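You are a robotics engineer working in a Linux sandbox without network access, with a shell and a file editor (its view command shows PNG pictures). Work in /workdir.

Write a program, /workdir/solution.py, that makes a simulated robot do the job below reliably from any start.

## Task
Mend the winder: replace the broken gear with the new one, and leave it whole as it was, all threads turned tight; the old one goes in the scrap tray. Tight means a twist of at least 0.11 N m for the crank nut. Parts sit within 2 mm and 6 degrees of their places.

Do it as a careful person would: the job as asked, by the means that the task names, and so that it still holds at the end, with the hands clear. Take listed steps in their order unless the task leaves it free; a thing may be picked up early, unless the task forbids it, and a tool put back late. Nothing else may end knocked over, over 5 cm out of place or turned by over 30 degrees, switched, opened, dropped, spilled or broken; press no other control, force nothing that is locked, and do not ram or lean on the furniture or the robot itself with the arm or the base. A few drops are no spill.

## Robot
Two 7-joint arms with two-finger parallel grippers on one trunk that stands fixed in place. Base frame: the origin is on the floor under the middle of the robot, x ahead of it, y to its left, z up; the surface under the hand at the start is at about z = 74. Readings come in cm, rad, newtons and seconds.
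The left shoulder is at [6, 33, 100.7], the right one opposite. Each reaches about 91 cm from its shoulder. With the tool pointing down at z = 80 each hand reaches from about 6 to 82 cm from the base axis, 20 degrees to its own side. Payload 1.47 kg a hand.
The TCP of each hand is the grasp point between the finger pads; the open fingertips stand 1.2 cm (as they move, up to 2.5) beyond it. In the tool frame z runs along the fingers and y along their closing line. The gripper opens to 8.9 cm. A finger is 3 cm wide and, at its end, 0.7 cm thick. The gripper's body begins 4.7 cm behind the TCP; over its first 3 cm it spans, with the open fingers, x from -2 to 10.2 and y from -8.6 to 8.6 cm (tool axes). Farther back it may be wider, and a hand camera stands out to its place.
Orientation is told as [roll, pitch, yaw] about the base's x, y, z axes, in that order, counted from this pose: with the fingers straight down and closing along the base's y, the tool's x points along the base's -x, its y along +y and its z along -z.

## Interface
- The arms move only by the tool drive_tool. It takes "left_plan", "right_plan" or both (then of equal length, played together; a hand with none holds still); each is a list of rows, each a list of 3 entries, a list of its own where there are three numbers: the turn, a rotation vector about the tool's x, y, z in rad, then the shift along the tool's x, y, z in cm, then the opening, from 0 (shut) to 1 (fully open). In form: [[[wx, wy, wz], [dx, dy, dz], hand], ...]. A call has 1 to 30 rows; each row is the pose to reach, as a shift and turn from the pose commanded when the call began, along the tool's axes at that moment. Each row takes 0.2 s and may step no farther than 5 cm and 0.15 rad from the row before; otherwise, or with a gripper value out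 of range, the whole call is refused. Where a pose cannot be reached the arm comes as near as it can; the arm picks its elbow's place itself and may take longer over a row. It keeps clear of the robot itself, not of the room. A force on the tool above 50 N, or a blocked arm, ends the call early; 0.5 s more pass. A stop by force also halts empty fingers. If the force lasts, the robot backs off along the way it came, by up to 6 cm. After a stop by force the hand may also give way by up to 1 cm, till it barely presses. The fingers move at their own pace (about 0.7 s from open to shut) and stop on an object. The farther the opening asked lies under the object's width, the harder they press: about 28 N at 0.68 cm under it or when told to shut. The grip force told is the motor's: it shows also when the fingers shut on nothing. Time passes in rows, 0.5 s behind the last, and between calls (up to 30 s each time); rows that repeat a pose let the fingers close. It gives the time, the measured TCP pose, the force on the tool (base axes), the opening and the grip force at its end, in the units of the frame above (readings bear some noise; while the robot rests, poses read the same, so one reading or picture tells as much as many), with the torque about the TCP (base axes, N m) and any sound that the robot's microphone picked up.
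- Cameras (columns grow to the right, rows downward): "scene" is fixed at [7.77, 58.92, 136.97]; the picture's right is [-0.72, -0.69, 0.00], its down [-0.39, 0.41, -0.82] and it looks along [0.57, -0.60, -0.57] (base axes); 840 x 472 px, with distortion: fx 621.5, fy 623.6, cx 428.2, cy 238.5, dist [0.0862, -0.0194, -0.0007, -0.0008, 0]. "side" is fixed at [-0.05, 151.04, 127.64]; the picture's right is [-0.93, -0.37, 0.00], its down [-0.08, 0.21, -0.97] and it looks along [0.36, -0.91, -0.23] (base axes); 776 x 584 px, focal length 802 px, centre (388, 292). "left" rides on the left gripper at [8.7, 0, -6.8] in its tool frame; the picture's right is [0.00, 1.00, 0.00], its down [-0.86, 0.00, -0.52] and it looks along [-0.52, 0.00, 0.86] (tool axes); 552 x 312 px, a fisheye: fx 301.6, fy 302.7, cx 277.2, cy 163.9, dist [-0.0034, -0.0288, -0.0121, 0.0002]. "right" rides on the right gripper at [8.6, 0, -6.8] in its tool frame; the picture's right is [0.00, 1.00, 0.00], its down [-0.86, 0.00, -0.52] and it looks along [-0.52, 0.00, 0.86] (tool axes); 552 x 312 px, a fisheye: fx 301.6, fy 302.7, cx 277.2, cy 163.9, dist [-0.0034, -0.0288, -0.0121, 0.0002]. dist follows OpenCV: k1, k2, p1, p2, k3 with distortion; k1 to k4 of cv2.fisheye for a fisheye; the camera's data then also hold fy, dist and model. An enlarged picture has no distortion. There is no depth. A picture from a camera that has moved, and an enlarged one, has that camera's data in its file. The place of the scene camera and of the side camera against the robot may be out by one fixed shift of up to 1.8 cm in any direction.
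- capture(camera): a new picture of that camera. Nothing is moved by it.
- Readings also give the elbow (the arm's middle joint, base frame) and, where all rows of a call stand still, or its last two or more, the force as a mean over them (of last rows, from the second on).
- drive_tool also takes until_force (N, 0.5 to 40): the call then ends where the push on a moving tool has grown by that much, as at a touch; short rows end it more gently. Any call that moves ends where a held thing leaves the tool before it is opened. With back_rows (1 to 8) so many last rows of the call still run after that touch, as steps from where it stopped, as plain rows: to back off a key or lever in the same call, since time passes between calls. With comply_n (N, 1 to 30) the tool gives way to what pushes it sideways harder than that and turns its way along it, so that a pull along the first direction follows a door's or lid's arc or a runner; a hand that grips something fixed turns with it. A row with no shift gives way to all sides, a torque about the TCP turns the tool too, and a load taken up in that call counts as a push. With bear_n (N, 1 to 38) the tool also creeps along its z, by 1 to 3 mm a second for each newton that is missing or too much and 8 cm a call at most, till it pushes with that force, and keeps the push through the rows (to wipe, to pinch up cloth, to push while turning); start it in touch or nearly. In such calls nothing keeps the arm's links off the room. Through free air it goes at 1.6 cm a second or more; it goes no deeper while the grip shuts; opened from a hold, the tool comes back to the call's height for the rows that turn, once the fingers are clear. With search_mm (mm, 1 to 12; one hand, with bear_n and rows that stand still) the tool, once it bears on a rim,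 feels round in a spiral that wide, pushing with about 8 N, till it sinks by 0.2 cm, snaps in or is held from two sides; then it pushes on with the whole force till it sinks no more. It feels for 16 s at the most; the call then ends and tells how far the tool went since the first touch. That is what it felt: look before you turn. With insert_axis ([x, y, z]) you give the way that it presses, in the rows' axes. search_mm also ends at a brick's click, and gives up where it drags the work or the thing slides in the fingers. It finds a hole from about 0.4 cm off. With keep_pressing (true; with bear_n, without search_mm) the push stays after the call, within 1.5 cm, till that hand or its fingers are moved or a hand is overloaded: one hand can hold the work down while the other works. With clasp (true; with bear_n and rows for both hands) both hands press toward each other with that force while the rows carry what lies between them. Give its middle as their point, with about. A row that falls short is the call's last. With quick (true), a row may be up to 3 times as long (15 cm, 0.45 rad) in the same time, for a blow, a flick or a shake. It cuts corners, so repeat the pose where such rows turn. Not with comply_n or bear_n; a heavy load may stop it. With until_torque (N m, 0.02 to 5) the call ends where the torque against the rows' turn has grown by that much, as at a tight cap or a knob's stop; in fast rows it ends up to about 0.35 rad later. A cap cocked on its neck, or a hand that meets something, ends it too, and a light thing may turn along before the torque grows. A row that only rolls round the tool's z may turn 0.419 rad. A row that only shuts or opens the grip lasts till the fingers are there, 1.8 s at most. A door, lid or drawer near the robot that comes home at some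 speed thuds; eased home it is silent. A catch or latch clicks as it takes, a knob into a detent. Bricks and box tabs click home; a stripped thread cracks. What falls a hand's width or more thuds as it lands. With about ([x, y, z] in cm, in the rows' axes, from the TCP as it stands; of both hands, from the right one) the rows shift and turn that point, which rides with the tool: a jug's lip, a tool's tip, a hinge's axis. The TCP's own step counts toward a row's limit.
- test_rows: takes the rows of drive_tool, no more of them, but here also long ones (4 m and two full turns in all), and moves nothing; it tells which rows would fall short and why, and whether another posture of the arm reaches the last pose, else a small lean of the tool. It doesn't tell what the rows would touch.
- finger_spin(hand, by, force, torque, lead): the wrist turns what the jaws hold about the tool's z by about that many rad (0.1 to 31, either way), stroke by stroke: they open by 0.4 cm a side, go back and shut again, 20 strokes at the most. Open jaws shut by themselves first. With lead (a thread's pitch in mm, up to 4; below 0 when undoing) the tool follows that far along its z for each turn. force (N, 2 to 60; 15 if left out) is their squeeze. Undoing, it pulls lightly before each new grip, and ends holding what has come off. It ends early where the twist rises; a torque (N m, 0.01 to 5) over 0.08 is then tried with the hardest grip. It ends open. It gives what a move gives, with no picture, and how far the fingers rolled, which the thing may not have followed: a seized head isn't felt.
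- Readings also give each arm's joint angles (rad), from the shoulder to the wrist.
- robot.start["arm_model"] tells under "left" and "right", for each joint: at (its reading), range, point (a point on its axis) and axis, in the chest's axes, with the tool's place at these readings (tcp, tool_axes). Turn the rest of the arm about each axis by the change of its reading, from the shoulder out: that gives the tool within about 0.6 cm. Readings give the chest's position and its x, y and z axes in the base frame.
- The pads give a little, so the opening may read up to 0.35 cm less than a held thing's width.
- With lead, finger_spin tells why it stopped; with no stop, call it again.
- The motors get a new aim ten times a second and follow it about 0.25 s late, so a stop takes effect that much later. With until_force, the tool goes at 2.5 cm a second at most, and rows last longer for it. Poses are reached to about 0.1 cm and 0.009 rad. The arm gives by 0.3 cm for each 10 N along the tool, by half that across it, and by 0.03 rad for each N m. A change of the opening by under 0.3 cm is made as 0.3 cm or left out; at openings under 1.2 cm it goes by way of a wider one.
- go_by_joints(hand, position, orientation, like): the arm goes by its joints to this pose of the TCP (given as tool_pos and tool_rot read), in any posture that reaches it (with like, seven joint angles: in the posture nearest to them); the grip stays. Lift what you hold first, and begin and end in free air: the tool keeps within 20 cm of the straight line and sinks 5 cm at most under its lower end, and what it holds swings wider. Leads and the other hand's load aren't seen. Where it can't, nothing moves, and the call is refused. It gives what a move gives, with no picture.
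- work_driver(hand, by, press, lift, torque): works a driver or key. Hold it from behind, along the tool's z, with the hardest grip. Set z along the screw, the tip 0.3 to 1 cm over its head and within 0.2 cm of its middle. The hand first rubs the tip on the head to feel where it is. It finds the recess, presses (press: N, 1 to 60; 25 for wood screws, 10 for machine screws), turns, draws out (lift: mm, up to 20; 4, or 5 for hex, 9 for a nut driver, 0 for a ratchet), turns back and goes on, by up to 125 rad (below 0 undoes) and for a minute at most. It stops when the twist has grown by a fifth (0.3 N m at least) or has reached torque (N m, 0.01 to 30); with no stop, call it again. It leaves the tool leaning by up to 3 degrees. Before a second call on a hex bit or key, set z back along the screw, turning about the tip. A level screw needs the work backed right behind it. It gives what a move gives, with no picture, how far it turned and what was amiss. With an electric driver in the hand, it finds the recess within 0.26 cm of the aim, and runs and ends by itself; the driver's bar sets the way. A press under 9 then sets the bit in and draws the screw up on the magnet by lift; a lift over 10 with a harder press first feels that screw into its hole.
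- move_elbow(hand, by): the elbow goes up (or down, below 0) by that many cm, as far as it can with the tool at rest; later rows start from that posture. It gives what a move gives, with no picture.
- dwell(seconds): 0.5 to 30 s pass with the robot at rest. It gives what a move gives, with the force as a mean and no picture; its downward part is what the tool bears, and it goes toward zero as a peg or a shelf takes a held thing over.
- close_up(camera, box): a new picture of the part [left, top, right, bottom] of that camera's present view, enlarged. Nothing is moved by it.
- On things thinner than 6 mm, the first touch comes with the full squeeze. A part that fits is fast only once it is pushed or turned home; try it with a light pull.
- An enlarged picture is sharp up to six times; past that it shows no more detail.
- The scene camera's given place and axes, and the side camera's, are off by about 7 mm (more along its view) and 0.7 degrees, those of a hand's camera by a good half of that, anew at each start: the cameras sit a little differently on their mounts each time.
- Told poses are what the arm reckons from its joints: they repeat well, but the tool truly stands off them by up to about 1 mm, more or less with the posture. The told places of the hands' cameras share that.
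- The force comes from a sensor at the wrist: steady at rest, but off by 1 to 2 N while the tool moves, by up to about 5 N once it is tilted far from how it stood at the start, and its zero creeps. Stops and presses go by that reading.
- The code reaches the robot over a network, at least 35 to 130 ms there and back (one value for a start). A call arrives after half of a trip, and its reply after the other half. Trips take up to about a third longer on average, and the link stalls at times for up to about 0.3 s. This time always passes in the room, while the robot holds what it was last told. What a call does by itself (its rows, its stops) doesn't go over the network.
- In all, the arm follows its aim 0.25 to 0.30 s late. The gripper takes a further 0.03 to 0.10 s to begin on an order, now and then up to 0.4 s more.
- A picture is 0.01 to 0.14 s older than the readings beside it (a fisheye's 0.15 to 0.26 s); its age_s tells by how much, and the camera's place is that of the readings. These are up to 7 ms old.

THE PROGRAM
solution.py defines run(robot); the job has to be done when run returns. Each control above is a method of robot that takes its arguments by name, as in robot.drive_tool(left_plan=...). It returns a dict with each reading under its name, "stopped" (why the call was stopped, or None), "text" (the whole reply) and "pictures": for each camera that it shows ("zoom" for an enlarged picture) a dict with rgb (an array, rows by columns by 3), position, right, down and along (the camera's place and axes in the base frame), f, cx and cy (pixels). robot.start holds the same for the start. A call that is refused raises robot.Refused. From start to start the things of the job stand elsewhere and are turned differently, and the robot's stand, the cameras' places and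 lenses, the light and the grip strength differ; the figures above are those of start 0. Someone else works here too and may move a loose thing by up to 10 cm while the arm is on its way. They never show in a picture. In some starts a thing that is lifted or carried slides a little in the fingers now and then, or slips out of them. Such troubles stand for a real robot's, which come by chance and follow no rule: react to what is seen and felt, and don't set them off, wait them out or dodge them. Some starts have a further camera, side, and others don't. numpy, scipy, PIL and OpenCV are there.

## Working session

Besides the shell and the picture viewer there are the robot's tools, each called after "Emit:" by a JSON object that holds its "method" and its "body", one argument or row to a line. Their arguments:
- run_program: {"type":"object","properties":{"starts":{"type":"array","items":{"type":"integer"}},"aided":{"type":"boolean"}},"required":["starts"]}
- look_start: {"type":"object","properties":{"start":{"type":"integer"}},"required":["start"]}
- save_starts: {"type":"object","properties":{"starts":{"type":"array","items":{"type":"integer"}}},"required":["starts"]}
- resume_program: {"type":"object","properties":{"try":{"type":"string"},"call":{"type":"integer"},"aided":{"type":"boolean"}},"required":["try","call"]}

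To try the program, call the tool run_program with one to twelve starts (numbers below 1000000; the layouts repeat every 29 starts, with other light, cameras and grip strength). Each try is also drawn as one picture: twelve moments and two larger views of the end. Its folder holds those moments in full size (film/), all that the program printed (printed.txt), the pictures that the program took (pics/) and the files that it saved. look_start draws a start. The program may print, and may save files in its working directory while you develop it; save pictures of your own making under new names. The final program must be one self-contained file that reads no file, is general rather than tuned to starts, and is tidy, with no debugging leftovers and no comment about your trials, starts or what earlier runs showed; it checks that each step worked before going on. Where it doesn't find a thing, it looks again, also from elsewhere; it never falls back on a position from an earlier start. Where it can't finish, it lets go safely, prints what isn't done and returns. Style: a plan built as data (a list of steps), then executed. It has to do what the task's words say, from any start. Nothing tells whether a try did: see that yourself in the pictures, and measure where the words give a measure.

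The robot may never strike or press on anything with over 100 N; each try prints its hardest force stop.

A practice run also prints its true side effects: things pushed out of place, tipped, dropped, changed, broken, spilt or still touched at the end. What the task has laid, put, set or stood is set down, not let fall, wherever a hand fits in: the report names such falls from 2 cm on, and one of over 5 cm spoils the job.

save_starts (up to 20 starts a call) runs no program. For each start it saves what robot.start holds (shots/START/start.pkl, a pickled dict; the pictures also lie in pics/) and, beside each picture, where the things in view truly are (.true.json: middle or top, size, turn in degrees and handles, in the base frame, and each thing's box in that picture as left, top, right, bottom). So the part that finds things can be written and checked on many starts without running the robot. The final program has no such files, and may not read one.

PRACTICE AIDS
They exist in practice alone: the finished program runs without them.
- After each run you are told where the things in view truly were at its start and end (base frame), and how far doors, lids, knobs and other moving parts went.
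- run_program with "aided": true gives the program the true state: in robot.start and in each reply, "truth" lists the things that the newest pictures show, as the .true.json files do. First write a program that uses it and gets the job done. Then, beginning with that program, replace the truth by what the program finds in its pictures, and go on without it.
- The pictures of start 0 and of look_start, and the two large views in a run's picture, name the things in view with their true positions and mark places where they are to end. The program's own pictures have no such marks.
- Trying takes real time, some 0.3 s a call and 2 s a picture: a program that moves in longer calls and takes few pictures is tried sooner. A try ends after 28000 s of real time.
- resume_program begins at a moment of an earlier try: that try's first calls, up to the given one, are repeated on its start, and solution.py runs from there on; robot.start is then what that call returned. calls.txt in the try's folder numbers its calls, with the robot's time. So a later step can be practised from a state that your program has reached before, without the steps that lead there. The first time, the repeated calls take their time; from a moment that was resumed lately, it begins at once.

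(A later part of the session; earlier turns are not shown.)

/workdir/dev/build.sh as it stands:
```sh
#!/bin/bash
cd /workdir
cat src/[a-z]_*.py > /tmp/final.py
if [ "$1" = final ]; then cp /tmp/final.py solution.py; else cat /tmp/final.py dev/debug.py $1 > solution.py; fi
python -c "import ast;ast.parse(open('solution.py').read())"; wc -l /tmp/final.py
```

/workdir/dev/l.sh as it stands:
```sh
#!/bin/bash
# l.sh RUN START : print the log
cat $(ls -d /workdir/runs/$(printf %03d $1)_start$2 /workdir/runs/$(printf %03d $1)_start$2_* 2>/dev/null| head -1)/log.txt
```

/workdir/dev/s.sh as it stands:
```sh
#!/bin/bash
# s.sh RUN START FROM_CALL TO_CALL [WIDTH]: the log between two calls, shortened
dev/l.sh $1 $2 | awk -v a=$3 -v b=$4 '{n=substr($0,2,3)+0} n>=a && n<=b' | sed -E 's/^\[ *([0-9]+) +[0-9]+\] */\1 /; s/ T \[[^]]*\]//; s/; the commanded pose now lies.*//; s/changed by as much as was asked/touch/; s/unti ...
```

```bash
cd /workdir; dev/s.sh 33 117 0 46 150 | grep -v "^[0-9]* \. " | grep -E "fit|mount" | head -24; dev/l.sh 33 117 | grep "^\[24[34]" | sed -E 's/.*J \[[^]]*\]//'; for d in runs/03[23]_*; do echo -n "${d:5} "; awk '/carry_out  nut/{n++} n==2' $d/log.txt | awk '/finge/{exit} /until_force.: 2.5|bear_n/' | sed -E 's/.*-> \[[^,]*,[^,]*, ([0-9.]*)\].* o ([0-9.]*) J.*\]/\1 o\2/' | cut -c1-26 | tr '\n' '|'; awk '/carry_out  nut/{n++} n==2' $d/log.txt | grep -m3 finge | sed -E 's/.*-> \[[^,]*,[^,]*, ([0-9.]*)\].*/ \1/' | tr '\n' ' '; echo; done
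```

```text
0 fit in survey v[0, 0] score 0.54 n425 [59.90 18.46 73.99] y-90.5 t0.0
9 fit winder v[1] (False,) score 0.29 n1383 free [63.16 15.03 75.18] y-96.7 t0.8 0.7s
15 fit winder v[4] (False,) score 0.70 n1497 free [63.55 15.05 75.32] y-93.6 t0.3 0.7s
17 fit winder v[5] (True,) score 0.70 n1501 free [63.58 15.09 75.31] y-93.5 t0.3 5.9s
19 fit winder v[6] (True,) score 0.65 n1388 free [63.40 15.12 75.30] y-93.4 t0.2 5.7s
21 fit winder v[7] (True,) score 0.64 n1438 free [63.33 14.92 75.32] y-93.4 t0.0 5.9s
23 fit winder v[8] (True,) score 0.65 n1462 free [63.20 14.79 75.27] y-93.5 t0.2 6.2s
23 fit in calibrate v[5, 6, 7, 8] score 0.60 n5788 [63.48 15.00 74.81] y-93.1 t0.1
23 fit in calibrate v[5, 6, 7, 8] score 0.60 n5789 [63.48 15.00 74.79] y-93.1 t0.1
23 = mount [-0.05 -0.34  0.45] [-0.03  0.36 -0.2 ]
25 fit scrap tray v[9] (False,) score 0.68 n280 free [52.84 -1.95 74.31] y-81.5 t2.8 0.1s
27 fit scrap tray v[9, 10] (True,) score 0.51 n559 flat [52.74 -1.78 74.79] y-80.6 t0.0 1.0s
36 fit new gear v[13] (True,) score 0.84 n561 free [71.01 -14.31 74.23] y44.6 t10.4 1.6s
38 fit new gear v[14] (True,) score 0.85 n555 free [70.87 -14.30 74.28] y44.7 t10.2 1.5s
40 fit new gear v[15] (True,) score 0.87 n555 free [70.84 -14.16 74.29] y44.6 t10.6 1.5s
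42 fit new gear v[16] (True,) score 0.86 n563 free [71.16 -14.22 74.36] y44.6 t10.5 1.5s
42 fit in calibrate v[13, 14, 15, 16] score 0.85 n2234 [70.92 -14.21 74.83] y44.6 t10.5
42 = mount [ 0.06  0.24 -0.51] [ 0.1  -0.07 -0.06]
46 fit in sightings v[17, 18] score 0.65 n1117 [70.94 -14.22 74.88] y11.0 t10.5
46 fit new gear v[17, 18] (True,) score 0.74 n1117 free [70.94 -14.22 74.88] y44.7 t10.4 2.0s
 row 1: it sank and bears again, or is held from two sides; the commanded pose is now the measured one the left tool went since the first touch: [-0.11, -0.12, -0.32]
 the grip shut on nothing fingers rolled: 4.538 strokes: 2
[244   721]  recover nut
032_start104 84.05 o2.15 row 7: F chang|83.63 o2.11| 83.5  83.29  83.1 
032_start105 84.03 o2.16 row 7: F chang|83.6 o2.03| 83.42  83.2  83.05 
032_start106 83.91 o2.03 row 8: F chang|83.58 o2.03| 83.34  83.15  82.98 
032_start107 83.93 o2.16 row 7: F chang|83.61 o2.04| 83.46  83.33  83.22 
032_start108 83.92 o2.15 row 7: F chang|83.47 o2.05| 83.34  83.14  82.93 
032_start109 83.67 o2.16 row 9: F chang| 83.46  83.28  83.07 
032_start110 83.61 o2.15 row 9: F chang| 83.45  83.37  83.32 
032_start111 83.61 o2.04 row 9: F chang| 83.44  83.33  83.23 
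032_start56 83.64 o2.16 row 8: F chang| 83.42  83.14  83.0 
032_start68 83.64 o2.16 row 9: F chang| 83.52  83.31  83.01 
032_start88 83.59 o2.17 row 10: F chan| 83.49  83.46  83.31 
032_start91 83.56 o2.05 row 9: F chang| 83.37  83.14  82.95 
033_start112 83.68 o2.16 row 8: F chang| 83.55  83.45  83.27 
033_start113 83.93 o2.16 row 7: F chang|83.47 o2.05| 83.23  82.97  82.68 
033_start114 
033_start115 83.6 o2.05 row 9: F change| 83.35  83.17  82.77 
033_start116 83.9 o2.16 row 7: F change|83.58 o2.04| 83.45  83.43  83.42 
033_start117 83.97 o2.16 row 7: F chang|83.66 o2.04| 83.55 
033_start118 83.59 o2.16 row 9: F chang| 83.47  83.29  83.1 
033_start119 83.6 o2.17 row 10: F chang| 83.3  83.09  82.87 
033_start120 83.59 o2.05 row 9: F chang| 83.43  83.31  83.17 
033_start121 83.96 o2.2 row 9: F change| 83.81  83.61  83.36 
033_start122 83.97 o2.15 row 7: F chang|83.59 o2.15| 83.4  83.24  82.97 
033_start123 83.54 o2.05 row 8: F chang| 83.3  83.09  82.77 
```

```bash
cd /workdir; for s in 116 113; do awk '/carry_out  nut/{n++} n==2' runs/033_start$s/log.txt | grep -E "finge|bear_n|until_force.: 2.5" | head -9 | sed -E 's/ J \[[^]]*\]//; s/\{[^}]*\}//' | cut -c1-220; echo; done; cat dev/resume.py; sed -n 242,246p runs/033_start117/calls.txt | cut -c1-200
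```

```text
[181   573]  . l drive 13  -> [57.64, 14.14, 83.9] [-0.002, 0.007, -1.047] F [0.1, 1.1, 0.2] T [-0.1, 0.02, 0.01] o 2.16 row 7: F changed by as much as was asked; the commanded pose now lies on the row's line, as far alo
[182   578]  . l drive 1  -> [57.72, 14.04, 83.58] [-0.003, -0.002, -1.046] F [0.5, 1.7, 1.2] T [-0.17, 0.12, 0.02] o 2.04 row 1: it sank and bears again, or is held from two sides; the commanded pose is now the measured
[183   618]  . l finge   -> [57.7, 14.08, 83.45] [0.01, 0.011, 2.091] F [-0.1, 0.3, 0.6] T [-0.05, -0.01, 0.0] o 3.16  fingers rolled: 12.566 strokes: 5
[185   669]  . l finge   -> [57.6, 14.09, 83.43] [-0.011, -0.002, 2.084] F [-0.2, 0.9, 0.6] T [-0.14, -0.03, 0.0] o 3.16  fingers rolled: 12.566 strokes: 6
[187   726]  . l finge   -> [57.64, 14.03, 83.42] [0.005, 0.005, 2.257] F [-0.2, 0.6, 0.6] T [-0.08, -0.03, 0.0] o 3.16 the twist at the wrist rose to the torque asked for fingers rolled: 12.078 strokes: 7
[189   738]  . l finge   -> [57.64, 14.03, 83.42] [0.002, -0.004, 2.238] F [-0.4, 0.9, 0.8] T [-0.13, -0.06, 0.0] o 3.16 the twist at the wrist rose to the torque asked for fingers rolled: 0.017 strokes: 2

[210   636]  . l drive 13  -> [60.14, 16.61, 83.93] [-0.003, 0.002, -2.019] F [0.4, -0.3, 0.1] T [0.08, 0.07, 0.01] o 2.16 row 7: F changed by as much as was asked; the commanded pose now lies on the row's line, as far a
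[211   645]  . l drive 1  -> [60.09, 16.74, 83.47] [-0.007, 0.0, -2.018] F [-0.1, -0.3, 1.0] T [0.12, -0.01, 0.03] o 2.05 row 1: it sank and bears again, or is held from two sides; the commanded pose is now the measured 
[212   686]  . l finge   -> [60.02, 16.59, 83.23] [0.007, -0.01, 1.117] F [0.5, -0.5, -0.3] T [0.08, 0.06, 0.02] o 3.17  fingers rolled: 12.566 strokes: 5
[214   736]  . l finge   -> [59.98, 16.51, 82.97] [0.019, 0.005, 1.108] F [0.2, -0.6, -0.3] T [0.09, 0.03, 0.01] o 3.17  fingers rolled: 12.566 strokes: 6
[216   794]  . l finge   -> [59.97, 16.57, 82.68] [0.005, 0.009, 2.1] F [0.1, -0.5, -0.1] T [0.08, 0.01, 0.02] o 3.13 the twist at the wrist rose to the torque asked for fingers rolled: 11.99 strokes: 7
[218   806]  . l finge   -> [60.05, 16.4, 82.67] [0.003, -0.005, 2.072] F [0.5, -0.5, 0.0] T [0.07, 0.06, 0.01] o 3.17 the twist at the wrist rose to the torque asked for fingers rolled: 0.017 strokes: 2

# resume.py RUN CALL [LAST_STEP] [extra.py] : build solution.py to go on from that saved state
import sys,pickle,glob,os,numpy as np
a=sys.argv[1].split('.'); d=glob.glob(f'/workdir/runs/{int(a[0]):03d}_start{a[1]}')[0]; n=int(d.split('start')[-1].split('_')[0])
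st=pickle.load(open(f'{d}/state_{sys.argv[2]}.pkl','rb')); s=pickle.load(open(f'/workdir/shots/{n}/start.pkl','rb'))
def plain(x):
    if isinstance(x,dict): return {k:plain(v) for k,v in x.items() if k not in('rgb','text','truth','scene','side')}
    if isinstance(x,(list,tuple,np.ndarray)): return [plain(v) for v in x]
    return x.item() if isinstance(x,np.generic) else x
st=plain(st); st.update(start=plain(s),call=int(sys.argv[2]),last=int(sys.argv[3]) if len(sys.argv)>3 else 99)
open('/tmp/state.py','w').write(f'_STATE = {st!r}\n'+(open(sys.argv[4]).read() if len(sys.argv)>4 else ''))
os.system('/workdir/dev/build.sh /tmp/state.py')
242 691.8 s drive_tool
243 700.5 s drive_tool
244 721.0 s finger_spin
245 722.2 s drive_tool
246 724.0 s drive_tool
```

```bash
cd /workdir; cat > solution.py <<'E'
import cv2, numpy as np
def run(robot):
    ims=[]
    def pic():
        ims.append(np.asarray(robot.close_up(camera="left",box=[200,150,360,310])["pictures"]["zoom"]["rgb"])[...,::-1])
    pic()
    for k in range(3):
        r=robot.finger_spin(hand="left",by=2.27,force=25,lead=1.0,torque=0.2)
        print(r["left_tool_pos"],r["left_tool_rot"],r["left_opening"],r["stopped"],r["fingers rolled"]); pic()
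    cv2.imwrite("seq.png",np.hstack(ims))
E
```

```text
(no output)
```

Emit:
{"method": "resume_program", "body": {
  "try": "033_start117",
  "call": 243,
  "aided": true
}}

```text
start 117: the program ran to its end; ended at 739 s after 7 calls; force stops 0; side effects: none; picture: runs/034_start117/film.png
truly, at the start (base frame, cm): winder base middle [63.8, 19.9, 80.1], turned -93.0 degrees; new gear middle [71.1, -14.5, 76.4], turned 44.0 degrees; spindle pinion middle [64.0, 24.6, 78.3], turned -93.0 degrees; gear guard middle [63.7, 18.8, 78.8], turned -93.0 degrees; winder crank middle [63.4, 13.2, 80.7], turned -93.0 degrees; winding cone middle [64.0, 24.6, 83.3], turned -93.0 degrees; crank nut middle [63.5, 15.0, 80.9], turned -93.0 degrees; broken gear middle [63.5, 15.0, 78.3], turned -93.0 degrees; scrap tray top [52.7, -1.8, 75.2], turned 9.0 degrees; scrap tray middle [52.7, -1.8, 75.8], turned -81.0 degrees; winder parts board middle [59.4, 18.7, 74.4], turned -90.0 degrees
truly, at the end (base frame, cm): winder base middle [63.7, 20.0, 80.1], turned -94.0 degrees; new gear middle [63.4, 15.1, 78.3], turned 179.0 degrees; spindle pinion middle [64.0, 24.6, 78.3], turned -93.0 degrees; gear guard middle [63.7, 18.8, 78.8], turned -94.0 degrees; winder crank middle [63.3, 13.3, 80.7], turned -91.0 degrees; winding cone middle [35.9, 25.7, 78.7], turned -92.0 degrees; crank nut middle [63.4, 15.0, 81.4], turned 94.0 degrees; broken gear middle [52.6, -1.7, 76.8], turned -93.0 degrees; scrap tray top [52.7, -1.8, 75.2], turned 9.0 degrees; winder parts board middle [59.4, 18.7, 74.4], turned -90.0 degrees; winder leaflet middle [83.6, 15.9, 87.3], turned -90.0 degrees; scrap tray middle [52.7, -1.8, 75.8], turned -81.0 degrees
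[63.41, 15.04, 83.65] [0.005, -0.004, 1.864] 3.16 None 2.269
[63.36, 15.01, 83.58] [0.002, 0.004, -0.407] 3.16 None 2.269
[63.4, 15.0, 83.54] [0.005, -0.003, 0.468] 3.16 None 2.269
```

```bash
cd /workdir; python -c "
import cv2; im=cv2.imread('runs/034_start117/seq.png'); cv2.imwrite('/tmp/a.png',cv2.resize(im,None,fx=.8,fy=.8))"
```

```text
(no output)
```

View /tmp/a.png

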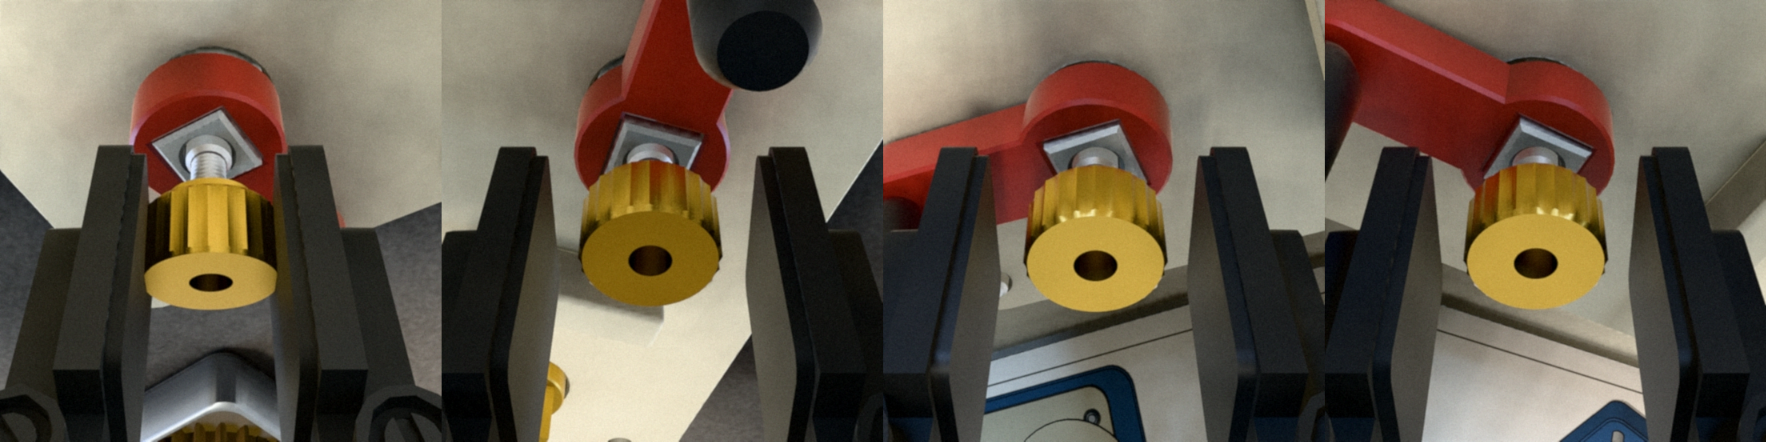

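```bash
cd /workdir; ls; ls src dev bak runs | head -120; wc -l src/*
```

```text
bak
dev
pics
runs
shots
solution.py
src
start0
bak:
src_023
src_025
src_026
src_028
src_029

dev:
b1.py
build.sh
c1.py
d1.py
d2.py
debug.py
drop.py
e1.py
e10.py
e11.py
e2.py
e3.py
e4.py
e5.py
e6.py
e7.py
e8.py
e9.py
ed.py
f1.py
g1.py
g2.py
h1.py
h2.py
hunt.py
l.sh
lay.py
lib0.py
log.sh
m1.py
m2.py
m3.py
m4.py
m5.py
m6.py
mont.py
mount0.pkl
mv.py
n1.py
p1.py
p2.py
q1.py
q2.py
resume.py
s.sh
samples.pkl
sheet.py
sv0.py
sv1.py
vis.py
vv.py
x1.py
x2.py
x3.py

runs:
003_start0
004_start0
005_start0
006_start0
007_start0
008_start0
009_start0
010_start0
011_start0
012_start0
013_start0
014_start0
015_start0
016_start0
017_start0
018_start0
019_start0
020_start1
020_start2
020_start3
021_start0
021_start1
021_start10
021_start13
021_start17
021_start20
021_start26
021_start27
021_start3
021_start4
022_start0
022_start1
022_start3
022_start4
022_start5
022_start6
022_start7
022_start8
023_start0
023_start1
023_start3
023_start4
023_start5
023_start6
023_start7
023_start8
024_start3
025_start10
025_start11
025_start12
025_start13
025_start14
025_start15
025_start16
025_start17
025_start18
  197 src/a_geometry.py
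  177 src/b_parts.py
  254 src/c_vision.py
  271 src/d_hand.py
  186 src/e_bench.py
  707 src/f_job.py
 1792 total
```

```bash
cd /workdir; cat src/f_job.py | sed -n 1,420p
```

```text
# ------------------------------------------------------------------ looking

NEAR, FAR = 17.5, 30.0


class Lookout:
    """Moves the hands about over the bench, and finds things with their cameras."""

    def __init__(self, robot):
        self.hands = [Hand(robot, "left"), Hand(robot, "right")]
        self.bench = Bench()
        self.active = None

    def withdraw(self, hand):
        side = math.copysign(12, hand.shoulder[1])
        poses = [placed(*(hand.shoulder + (38, side, -3)), yaw) @ DOWN for yaw in np.arange(0, TURN, TURN / 12)]
        goal = min(filter(hand.reaches, poses), key=lambda pose: abs(hand.yaw_to(pose)))
        if distance(hand.aim, goal) > 2:
            hand.follow(self.bench.terrain(hand.held).route(hand, goal))

    def travel(self, hand, goal):
        """Takes the hand to goal over everything, once the other hand is out of the way."""
        if self.active is not hand:
            self.withdraw(self.hands[hand is self.hands[0]])
            self.active = hand
        terrain = self.bench.terrain(hand.held)
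        if hand.cramped and not hand.held:
            hand.follow(terrain.route(hand, hand.drawn_in(terrain.above(hand.aim, hand.hull(), gap=12))))
            with contextlib.suppress(hand.robot.Refused):
                hand.repose()
        hand.follow(terrain.route(hand, goal) + [goal])

    def viewpoint(self, point, span, earlier=(), hands=None, pitch=0.0):
        """The handiest hand and pose to see a point from that far, and from another side than earlier."""
        terrain, ways, options = self.bench.terrain(), [unit(point - view.eye) for view in earlier], []
        for hand in hands or self.hands:
            outwards = unit(np.cross(point - hand.shoulder, UP))
            for lean in (0, 0.3, 0.55):
                for yaw in yaw_and_lean(hand.aim)[0] + np.arange(0, TURN, TURN / 24):
                    tool = pose_of(rotation(outwards * lean)) @ placed(yaw=yaw) @ leaning(pitch)
                    camera = tool @ hand.camera
                    tool[:3, 3] = point - camera[:3, 2] * span - camera[:3, 3]
                    alike = sum(max(0, 0.6 - np.linalg.norm(way - camera[:3, 2])) for way in ways)
                    options.append((5 * lean + 0.4 * abs(hand.yaw_to(tool)) + 20 * alike
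                                    + 2 * (hand is not (self.active or self.hands[0])), hand, tool))
        for _, hand, tool in sorted(options, key=lambda option: option[0]):
            clear = terrain.above(tool, hand.hull(), gap=2.0)
            if distance(clear, tool) < 4 and hand.reaches(clear):
                return hand, clear
        raise Trouble("no hand can look there")

    def face(self, point, span, earlier=(), hands=None, pitch=0.0):
        """Brings a hand's camera before a point, as nearly as the arm can; gives that hand."""
        hand, tool = self.viewpoint(point, span, earlier, hands, pitch)
        with contextlib.suppress(OutOfReach):
            self.travel(hand, tool)
        return hand

    def look_at(self, body, earlier=(), hands=None, pitch=0.0):
        corners = body.edges(body.middle() + 30 * UP)[0]
        span = NEAR + 0.35 * np.ptp(corners, axis=0).max() + 12 * abs(pitch)
        return self.face(body.middle(), span, earlier, hands, pitch).picture(corners)

    def calibrate(self, hand, part):
        """Finds how the camera sits on the hand: only at its true place do all sides show the part alike."""
        hand.open_to(WIDEST)
        views, copies = [], []
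        for pitch in (0, 0, 0, 0.35):
            views.append(self.look_at(part, views, [hand], pitch))
            copies.append(self.best_fit(part, views[-1:], True))
            if copies[-1].score > 0.4:
                part.move_to(copies[-1].pose)
        good = [(view, copy) for view, copy in zip(views, copies) if copy.score > 0.4]
        if len(good) < 3:
            return False
        rows = np.vstack([np.hstack([np.eye(3), -view.told[:3, :3]]) for view, _ in good] + [0.1 * np.eye(6)[3:]])
        places = np.concatenate([copy.pose[:3, 3] for _, copy in good] + [np.zeros(3)])
        place, shift = np.linalg.lstsq(rows, places, rcond=None)[0].reshape(2, 3)
        hand.mount[:] = placed(*shift)
        start = pose_of(part.pose[:3, :3], place)
        best = part.attempt(start, LOOSE) if part.grip else part.attempt(levelled(start), LEVEL)
        fit(best, views, self.bench.others(part), mount=hand.mount)
        rest = self.bench.resting(part, best.pose)
        if distance(rest, best.pose) < 0.45 and tilt_of(best.pose) < 0.04:
            hand.mount[:3, 3] += twist(rest, best.pose)[:3] @ views[0].told[:3, :3]
            best = fit(part.attempt(rest, RESTING), views, self.bench.others(part), mount=hand.mount)
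        hand.calibrated = best.score > 0.45
        if hand.calibrated:
            part.move_to(best.pose)
        else:
            hand.mount[:] = np.eye(4)
        return hand.calibrated

    def best_fit(self, part, views, thorough):
        """A copy of the part that fits the pictures best, at or (if thorough) near its present pose."""
        others = self.bench.others(part)

        def fitted(poses, sigma, reach=0.35):
            return best_of(fit(part.attempt(pose, sigma), views, others, reach) for pose in poses)

        starts = [part.pose] + [pose for _, pose in (search(part, views, 2.5, part.period, 3) if thorough else [])]
        if part.grip and self.bench.off_seat(part)[0] < 2 and tilt_of(part.pose) < 0.35:
            seat = self.bench.base.pose @ part.seat
            starts.append(seat @ placed(yaw=yaw_of(inverse(seat) @ part.pose)))
        best = fitted(starts, LOOSE, 0.35 if part.teeth else 0.9)
        if part.teeth and thorough:
            best = fitted([best.pose @ placed(yaw=k * TURN / part.teeth) for k in range(part.teeth // 4)], LOOSE)
        rest = self.bench.resting(part, best.pose)
        if distance(rest, best.pose) < 1.2 and tilt_of(best.pose) < 0.35:
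            flat = fitted([rest], RESTING)
            alike = np.linalg.norm(twist(flat.pose, best.pose) * (1, 1, 1, 7, 7, 7)) < 0.4
            best = flat if flat.score > best.score - (0.15 if alike else 0.05) else best
        return best

    def inspect(self, part):
        """Looks closely at where the part should be; True if it is there."""
        views = [self.look_at(part)]
        best = self.best_fit(part, views, not self.active.calibrated)
        if not self.active.calibrated:
            if best.score < 0.35:
                return False
            part.move_to(best.pose)
            return self.calibrate(self.active, part)
        if best.score < 0.55 or tilt_of(best.pose) > 0.02:
            views.append(self.look_at(part, views, [self.active]))
            best = self.best_fit(part, views, True)
        if best.score > 0.45:
            part.move_to(best.pose)
        return best.score > 0.45

    def rough_poses(self, part, view, centre, span):
        """Poses in any attitude within span of centre that suit the picture's hues and edges, the best first."""
        bench, found = self.bench, []
        terrain, table, ticks = bench.terrain(part), bench.board.pose[2, 3], np.arange(-span, span + 0.1, 0.5)
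        for lift, attitude in itertools.product((0, 2, 4) if part.grip else (0,), part.attitudes):
            guess = Body(BLURRED_GEAR, attitude) if part.teeth else part.trial(attitude)
            height = table + 0.8 + lift - guess.corners()[:, 2].min()
            guess.move_to(placed(*(centre - guess.middle())[:2], height) @ attitude)
            middle, size = guess.middle(), np.ptp(guess.corners(), axis=0).max()
            grid = middle + np.dstack([*np.meshgrid(ticks, ticks), np.zeros((len(ticks),) * 2)])
            likely = ((view.share(part.hue, grid[:, :, None] + at_height(circle(0.2 * size, corners=12), 0)) > 0.3)
                      & (terrain.height(grid, size / 2) > table + lift - 0.5) & bench.on_table(grid))
            if likely.any():
                low, high = grid[likely].min(axis=0), grid[likely].max(axis=0)
                guess.move_to(placed(*((low + high) / 2 - middle)) @ guess.pose)
                period = TURN if tilt_of(attitude) % math.pi else 0 if part.teeth else part.period
                found += search(guess, [view], (high - low).max() / 2 + 0.5, period, 2, lambda cells: (
                    view.sample(likely.astype(np.float32), (cells - grid[0, 0, :2]) / 0.5) > 0), 1.8)
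        seat = raised(bench.base.pose @ part.seat, 0.3)
        if part.grip and np.abs(seat[:2, 3] - centre[:2]).max() < span + 4:
            found.append((1, placed(*seat[:3, 3], yaw_of(part.pose))))
        return [pose for merit, pose in sorted(found, key=lambda entry: -entry[0])[:60] if merit > 0.2]

    def sightings(self, part, views, centre, span):
        """Copies of the part that fit the pictures in any attitude within span of centre, the best first."""
        bench, others = self.bench, self.bench.others(part)

        def plausible(pose):
            cores = apply(pose, part.shape.cores)
            shown = [(view, cores[view.shows(cores, others)]) for view in views]
            edge_on = part.teeth and all(abs(unit(view.eye - pose[:3, 3]) @ pose[:3, 2]) < 0.2 for view in views)
            return (not edge_on and bench.has_room(part, pose)
                    and min([view.share(part.hue, points) for view, points in shown if len(points) > 5] or [0]) > 0.3)

        def fitted(pose, views):
            if not part.teeth:
                return fit(part.attempt(pose, TUMBLED), views, others, 0.6)
            pose = fit(Body(BLURRED_GEAR, pose, (*TUMBLED[:5], 1e-4), pose[:3, :3]), views, others, 0.6).pose
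            phases = [pose @ placed(yaw=k * TURN / part.teeth / 3) for k in range(3)]
            return best_of(fit(part.attempt(phase, TUMBLED), views, others) for phase in phases)

        copies = [fitted(pose, [view]) for view in views
                  for pose in itertools.islice(filter(plausible, self.rough_poses(part, view, centre, span)), 14)]
        if len(views) > 1:
            copies = [fit(part.attempt(copy.pose, TUMBLED), views, others, 0.9) for copy in copies if copy.score > 0.35]
        return sorted((copy for copy in copies if plausible(copy.pose)), key=lambda copy: -copy.evidence)

    def look_over(self, point, span, width, earlier=(), hands=None):
        """A picture of a square of that width about a point."""
        hand = self.face(point, span, earlier, hands)
        hand.open_to(WIDEST)
        return hand.picture(point + at_height(square(width), 0))

    def examine(self, part):
        """Looks at the part from two sides to see how it lies; True if it is there."""
        if not part.grip:
            part.move_to(self.bench.resting(part, part.pose))
            return self.inspect(part)
        if not (self.active.calibrated or self.calibrate(self.active, part)):
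            return False
        views, middle, size = [], part.middle(), min(np.ptp(part.corners(), axis=0).max(), 10)
        for _ in range(2):
            views.append(self.look_over(middle, NEAR + 1 + 0.6 * size, 4 + 1.5 * size, views, [self.active]))
        copies = self.sightings(part, views, middle, 2 + 0.4 * size)
        if not copies or copies[0].score < 0.42:
            return False
        part.move_to(copies[0].pose)
        part.move_to(self.best_fit(part, views, bool(part.teeth)).pose)
        return True

    def hunt(self, part, hints=()):
        """Looks for the part where it was last, at the hints, then tile by tile over the table, and all that twice."""
        last, board = part.pose.copy(), self.bench.board.pose
        here = np.append(part.middle()[:2], board[2, 3] + 2)
        tiles = apply(board, [(x, y, 2) for x in range(-36, 37, 18) for y in (8, -10, -28)])
        seen = collections.defaultdict(list)
        for tile in 2 * [here, here, *hints, *sorted(tiles, key=lambda tile: np.linalg.norm(tile - here))]:
            part.found, views, tried = False, seen[tuple(tile)], []
            with contextlib.suppress(Trouble):
                views.append(self.look_over(tile, FAR - 2, 22, views[-2:]))
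                for copy in self.sightings(part, views[-1:], tile, 10):
                    new = len(tried) < 2 and all(np.linalg.norm(copy.middle() - place) > 4 for place in tried)
                    if new and copy.score > 0.38 and copy.evidence > 25:
                        tried.append(copy.middle())
                        part.move_to(copy.pose)
                        part.found = True
                        if self.examine(part):
                            return
        part.move_to(last)
        raise Failure(f"the {part.name} is nowhere to be seen")

    def locate(self, part):
        """Finds the part: where it was, or else anywhere on the table."""
        if not (part.found and self.inspect(part)):
            self.hunt(part)
        part.sure = True

    def survey(self):
        """Finds the board, the winder, the tray and the new gear."""
        bench, board = self.bench, self.bench.board
        views = [hand.first_view for hand in self.hands]
        for centre in [(58, 15, TABLE), (58, -15, TABLE), None]:
            pose = search(board, views, 28, TURN / 2, 1, lambda grid: np.max(
                [view.darkness(grid, TABLE, 20) for view in views], axis=0) > 0.2)[0][1]
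            found = board.trial(pose @ placed(yaw=TURN / 2 * (pose[0, 1] < 0)), board.sigma)
            fit(found, views, reach=1.5)
            if found.score > 0.15:
                break
            if centre is None:
                raise Failure("the board is nowhere to be seen")
            views.append(self.face(np.array(centre), FAR + 8).picture())
        board.move_to(found.pose)
        for part in (bench.base, bench.tray):
            part.move_to(raised(board.pose, 0.8))
            part.move_to(bench.resting(part, search(part, views, 35, part.period, 1, bench.on_table)[0][1]))
            part.found = True
        self.locate(bench.base)
        board.move_to(placed(*board.pose[:2, 3], bench.base.pose[2, 3] - 0.8, yaw_of(board.pose)))
        self.locate(bench.tray)
        gear, taken = bench.parts["new gear"], bench.terrain()
        guesses = search(Body(BLURRED_GEAR, raised(board.pose, 0.8)), views, 40, 0, 4, lambda grid: (
            bench.on_board(grid, -5) & (taken.height(grid, 2.0) < board.pose[2, 3] + 1)))
        gear.move_to(guesses[0][1])
        self.hunt(gear, [pose[:3, 3] + UP for _, pose in guesses[1:]])
        gear.sure = True


# ------------------------------------------------------------------ mending

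ATTEMPTS = 12
ROOMS = (0, -0.4)  # cm between the fingers and the coarse terrain: as a rule, and at a pinch
SQUEEZE = 0.75  # cm that the opening is asked under a part's width
TIGHT = 0.2  # N m
SLACK = 0.08  # rad that the cone turns before the crank follows


class Mender(Lookout):
    """Takes parts off the winder and puts them on."""

    tight = False

    def admits(self, hand, tool, part, terrain, room=None):
        """Whether the hand can stand at that pose, with that much room (if asked) for its spread fingers."""
        return (hand.reaches(tool) and hand.reaches(raised(tool, 4))
                and terrain.clearance(apply(tool, palm_shape(part.spread).cloud), 0.8) > 0.5
                and (room is None or terrain.clearance(apply(tool, finger_shape(part.spread).cloud), room) > -0.05))

    def choose_grasp(self, part, goals):
        """The hand and grasp to take the part with, and the goal (if any) that it then reaches."""
        terrain, options = self.bench.terrain(part), []
        loose = part not in self.bench.base.riders
        for room, grasps in itertools.product(ROOMS, (part.grasps, part.pinch_grasps)):
            for grasp, hand in itertools.product(grasps(), self.hands):
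                tool = part.pose @ grasp.pose
                if self.admits(hand, tool, part, terrain, room if loose else None):
                    cost = 10 * grasp.drawback + 0.2 * abs(hand.yaw_to(tool)) + 1.5 * (hand is not self.active)
                    options.append((cost + 20, hand, grasp, None))
                    for rank, goal in enumerate(goals if grasp.drawback < 0.3 else []):
                        if self.admits(hand, goal @ grasp.pose, part, terrain):
                            turn = abs(hand.wrist(goal @ grasp.pose) - hand.wrist(tool))
                            options.append((cost + 0.5 * turn + 0.5 * min(rank, 1), hand, grasp, goal))
            if options:
                return min(options, key=lambda option: option[0])[1:]
        raise Trouble(f"no hand can get at the {part.name}")

    def approach(self, hand, part, grasp):
        """Brings the spread fingers down about the part, after a last look from just above it."""
        bench = self.bench
        if not hand.calibrated and not self.calibrate(hand, bench.base if part in bench.base.riders else part):
            raise Trouble(f"the {hand.name} camera does not show the {part.name}")
        hand.open_to(part.spread)
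        terrain = bench.terrain()
        self.travel(hand, terrain.above(backed(part.pose @ grasp.pose, 4.5), hand.hull(), gap=0.3))
        target = bench.base if part in bench.base.riders else part
        best = self.best_fit(target, [hand.picture(target.corners())], False)
        if best.score < (0.25 if distance(best.pose, target.pose) < 0.4 else 0.45):
            target.sure = False
            raise Trouble(f"the {target.name} is not where it was")
        if tilt_of(target.pose) < 0.1 or distance(best.pose, target.pose) > 1:
            target.move_to(best.pose)
        tool = part.pose @ grasp.pose
        hand.glide(backed(tool, 3.5))
        if not hand.glide(tool, 0.35, until_force=5) and distance(hand.pose, tool) > 0.25:
            raise Trouble(f"the fingers met something above the {part.name}")

    def take(self, hand, part, grasp):
        self.approach(hand, part, grasp)
        hand.open_to(grasp.width - SQUEEZE)
        if abs(hand.opening - grasp.width) > 0.35:
            part.found = False
            raise Trouble(f"the fingers did not close on the {part.name}")
        hand.hold(part, inverse(grasp.pose))
        self.lift(hand, part)

    def lift(self, hand, part):
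        """Draws the held part straight up, clear of its guides."""
        bench = self.bench
        over = math.hypot(*(part.pose - bench.base.pose @ part.seat)[:2, 3]) < 1
        rise = bench.base.pose[2, 3] + part.entry + 0.8 - part.pose[2, 3] if over else 1.0
        bench.unmount(part)
        start = hand.aim
        if not hand.glide(raised(start, max(rise, 0.3)), 0.4, until_force=9):
            hand.glide(start, 0.2)
            self.release(hand, part)
            bench.base.sure = False
            raise Trouble(f"the {part.name} is stuck")

    def see_held(self, hand, *landmarks):
        """Finds how the part lies in the fingers, and in the same picture where the landmarks are."""
        part = hand.held
        view = hand.picture(np.vstack([body.corners() for body in (part, *landmarks)]))
        others = self.bench.others(part)
        best, tips = None, hand.pose @ placed(z=tip_length(hand.opening) - 0.5)
        for pitch in (0, 0.15, -0.15, 0.3, -0.3, 0.5, -0.5):
            for sigma, slide in itertools.product((SHIFTED_IN_HAND, TIPPED_IN_HAND), (0, 0.4, 0.8, 1.2)):
                pose = tips @ pose_of(rotation([0, pitch, 0]), (0, 0, slide)) @ inverse(tips) @ part.pose
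                copy = fit(part.attempt(pose, sigma, hand.pose[:3, :3]), [view], others)
                best = copy if best is None or copy.score > best.score + 0.06 else best
            if best.score > 0.55:
                break
        if best.score > 0.35:
            part.move_to(best.pose)
            hand.grasp = inverse(hand.pose) @ part.pose
        for landmark in landmarks:
            copy = self.best_fit(landmark, [view], False)
            if copy.score < 0.4:
                landmark.sure = False
                raise Trouble(f"the {landmark.name} is not where it was")
            landmark.move_to(copy.pose)

    def release(self, hand, part):
        """Opens the fingers and draws them back from the part."""
        part.sure = False
        hand.let_go(part.spread)
        back = backed(hand.aim, 1.0)
        with contextlib.suppress(OutOfReach):
            hand.follow(between(hand.aim, back, 0.5) + [raised(back, height) for height in (1, 2, 3.5)])

    def lay(self, hand, goal, *landmarks):
        """Sets the held part down at goal, which may ride on a landmark."""
        part = hand.held
        terrain = self.bench.terrain(part)
        self.travel(hand, terrain.above(raised(goal, 1.5) @ inverse(hand.grasp), hand.hull()))
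        before = [landmark.pose for landmark in landmarks]
        self.see_held(hand, *landmarks)
        for landmark, pose in zip(landmarks, before):
            goal = landmark.pose @ inverse(pose) @ goal
        if not self.admits(hand, goal @ inverse(hand.grasp), part, terrain):
            goal = pose_of(part.pose[:3, :3], goal[:3, 3])
        hand.glide(raised(goal, part.pose[2, 3] - goal[2, 3]) @ inverse(hand.grasp))
        if hand.glide(raised(goal, 0.7) @ inverse(hand.grasp), 0.4, until_force=4):
            if hand.glide(raised(goal, -0.5) @ inverse(hand.grasp), 0.12, until_force=2.5):
                raise Trouble(f"nothing bears the {part.name} there")
        if part.pose[2, 3] > goal[2, 3] + 0.7:
            raise Trouble(f"something is in the way of the {part.name}")
        self.release(hand, part)

    def park(self, hand):
        """Lays the held part on a free spot from which a hand that reaches the winder can take it."""
        part, bench = hand.held, self.bench
        terrain = bench.terrain(part)
        upright = [grasp.pose for grasp in part.grasps() if not grasp.drawback]
        fitters = [other for other in self.hands
                   if any(other.reaches(raised(seat, 6) @ grasp) for seat in bench.seats(part) for grasp in upright)]
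        for spot in bench.spots(part):
            for turn in np.arange(0, TURN, TURN / 4) if part.period != TURN else [0]:
                goal = spot @ placed(yaw=turn)
                if (self.admits(hand, goal @ inverse(hand.grasp), part, terrain, 0)
                        and any(self.admits(other, goal @ grasp, part, terrain, 0)
                                for other in fitters or [hand] for grasp in upright)):
                    return self.lay(hand, goal)
        raise Trouble(f"there is no room for the {part.name}")

    def line_up(self, hand):
        """Holds the part just above its guides; gives its seat."""
        part, bench = hand.held, self.bench
        clear = part.entry - part.seat[2, 3] + 0.8
        seats = [seat for seat in bench.seats(part) if hand.reaches(seat @ inverse(hand.grasp))]
        if not seats:
            raise Trouble(f"the {part.name} lies badly in the fingers")
        seat = min(seats, key=lambda seat: abs(hand.yaw_to(seat @ inverse(hand.grasp))))
        self.travel(hand, raised(seat, clear) @ inverse(hand.grasp))
        for _ in range(3):
            self.see_held(hand, bench.base)
            seat = min(bench.seats(part), key=lambda other: abs(yaw_of(inverse(seat) @ other)))
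            error = inverse(raised(seat, clear)) @ part.pose
            if np.linalg.norm(error[:3, 3]) < 0.25 and np.linalg.norm(rotation_vector(error[:3, :3])) < 0.03:
                break
```

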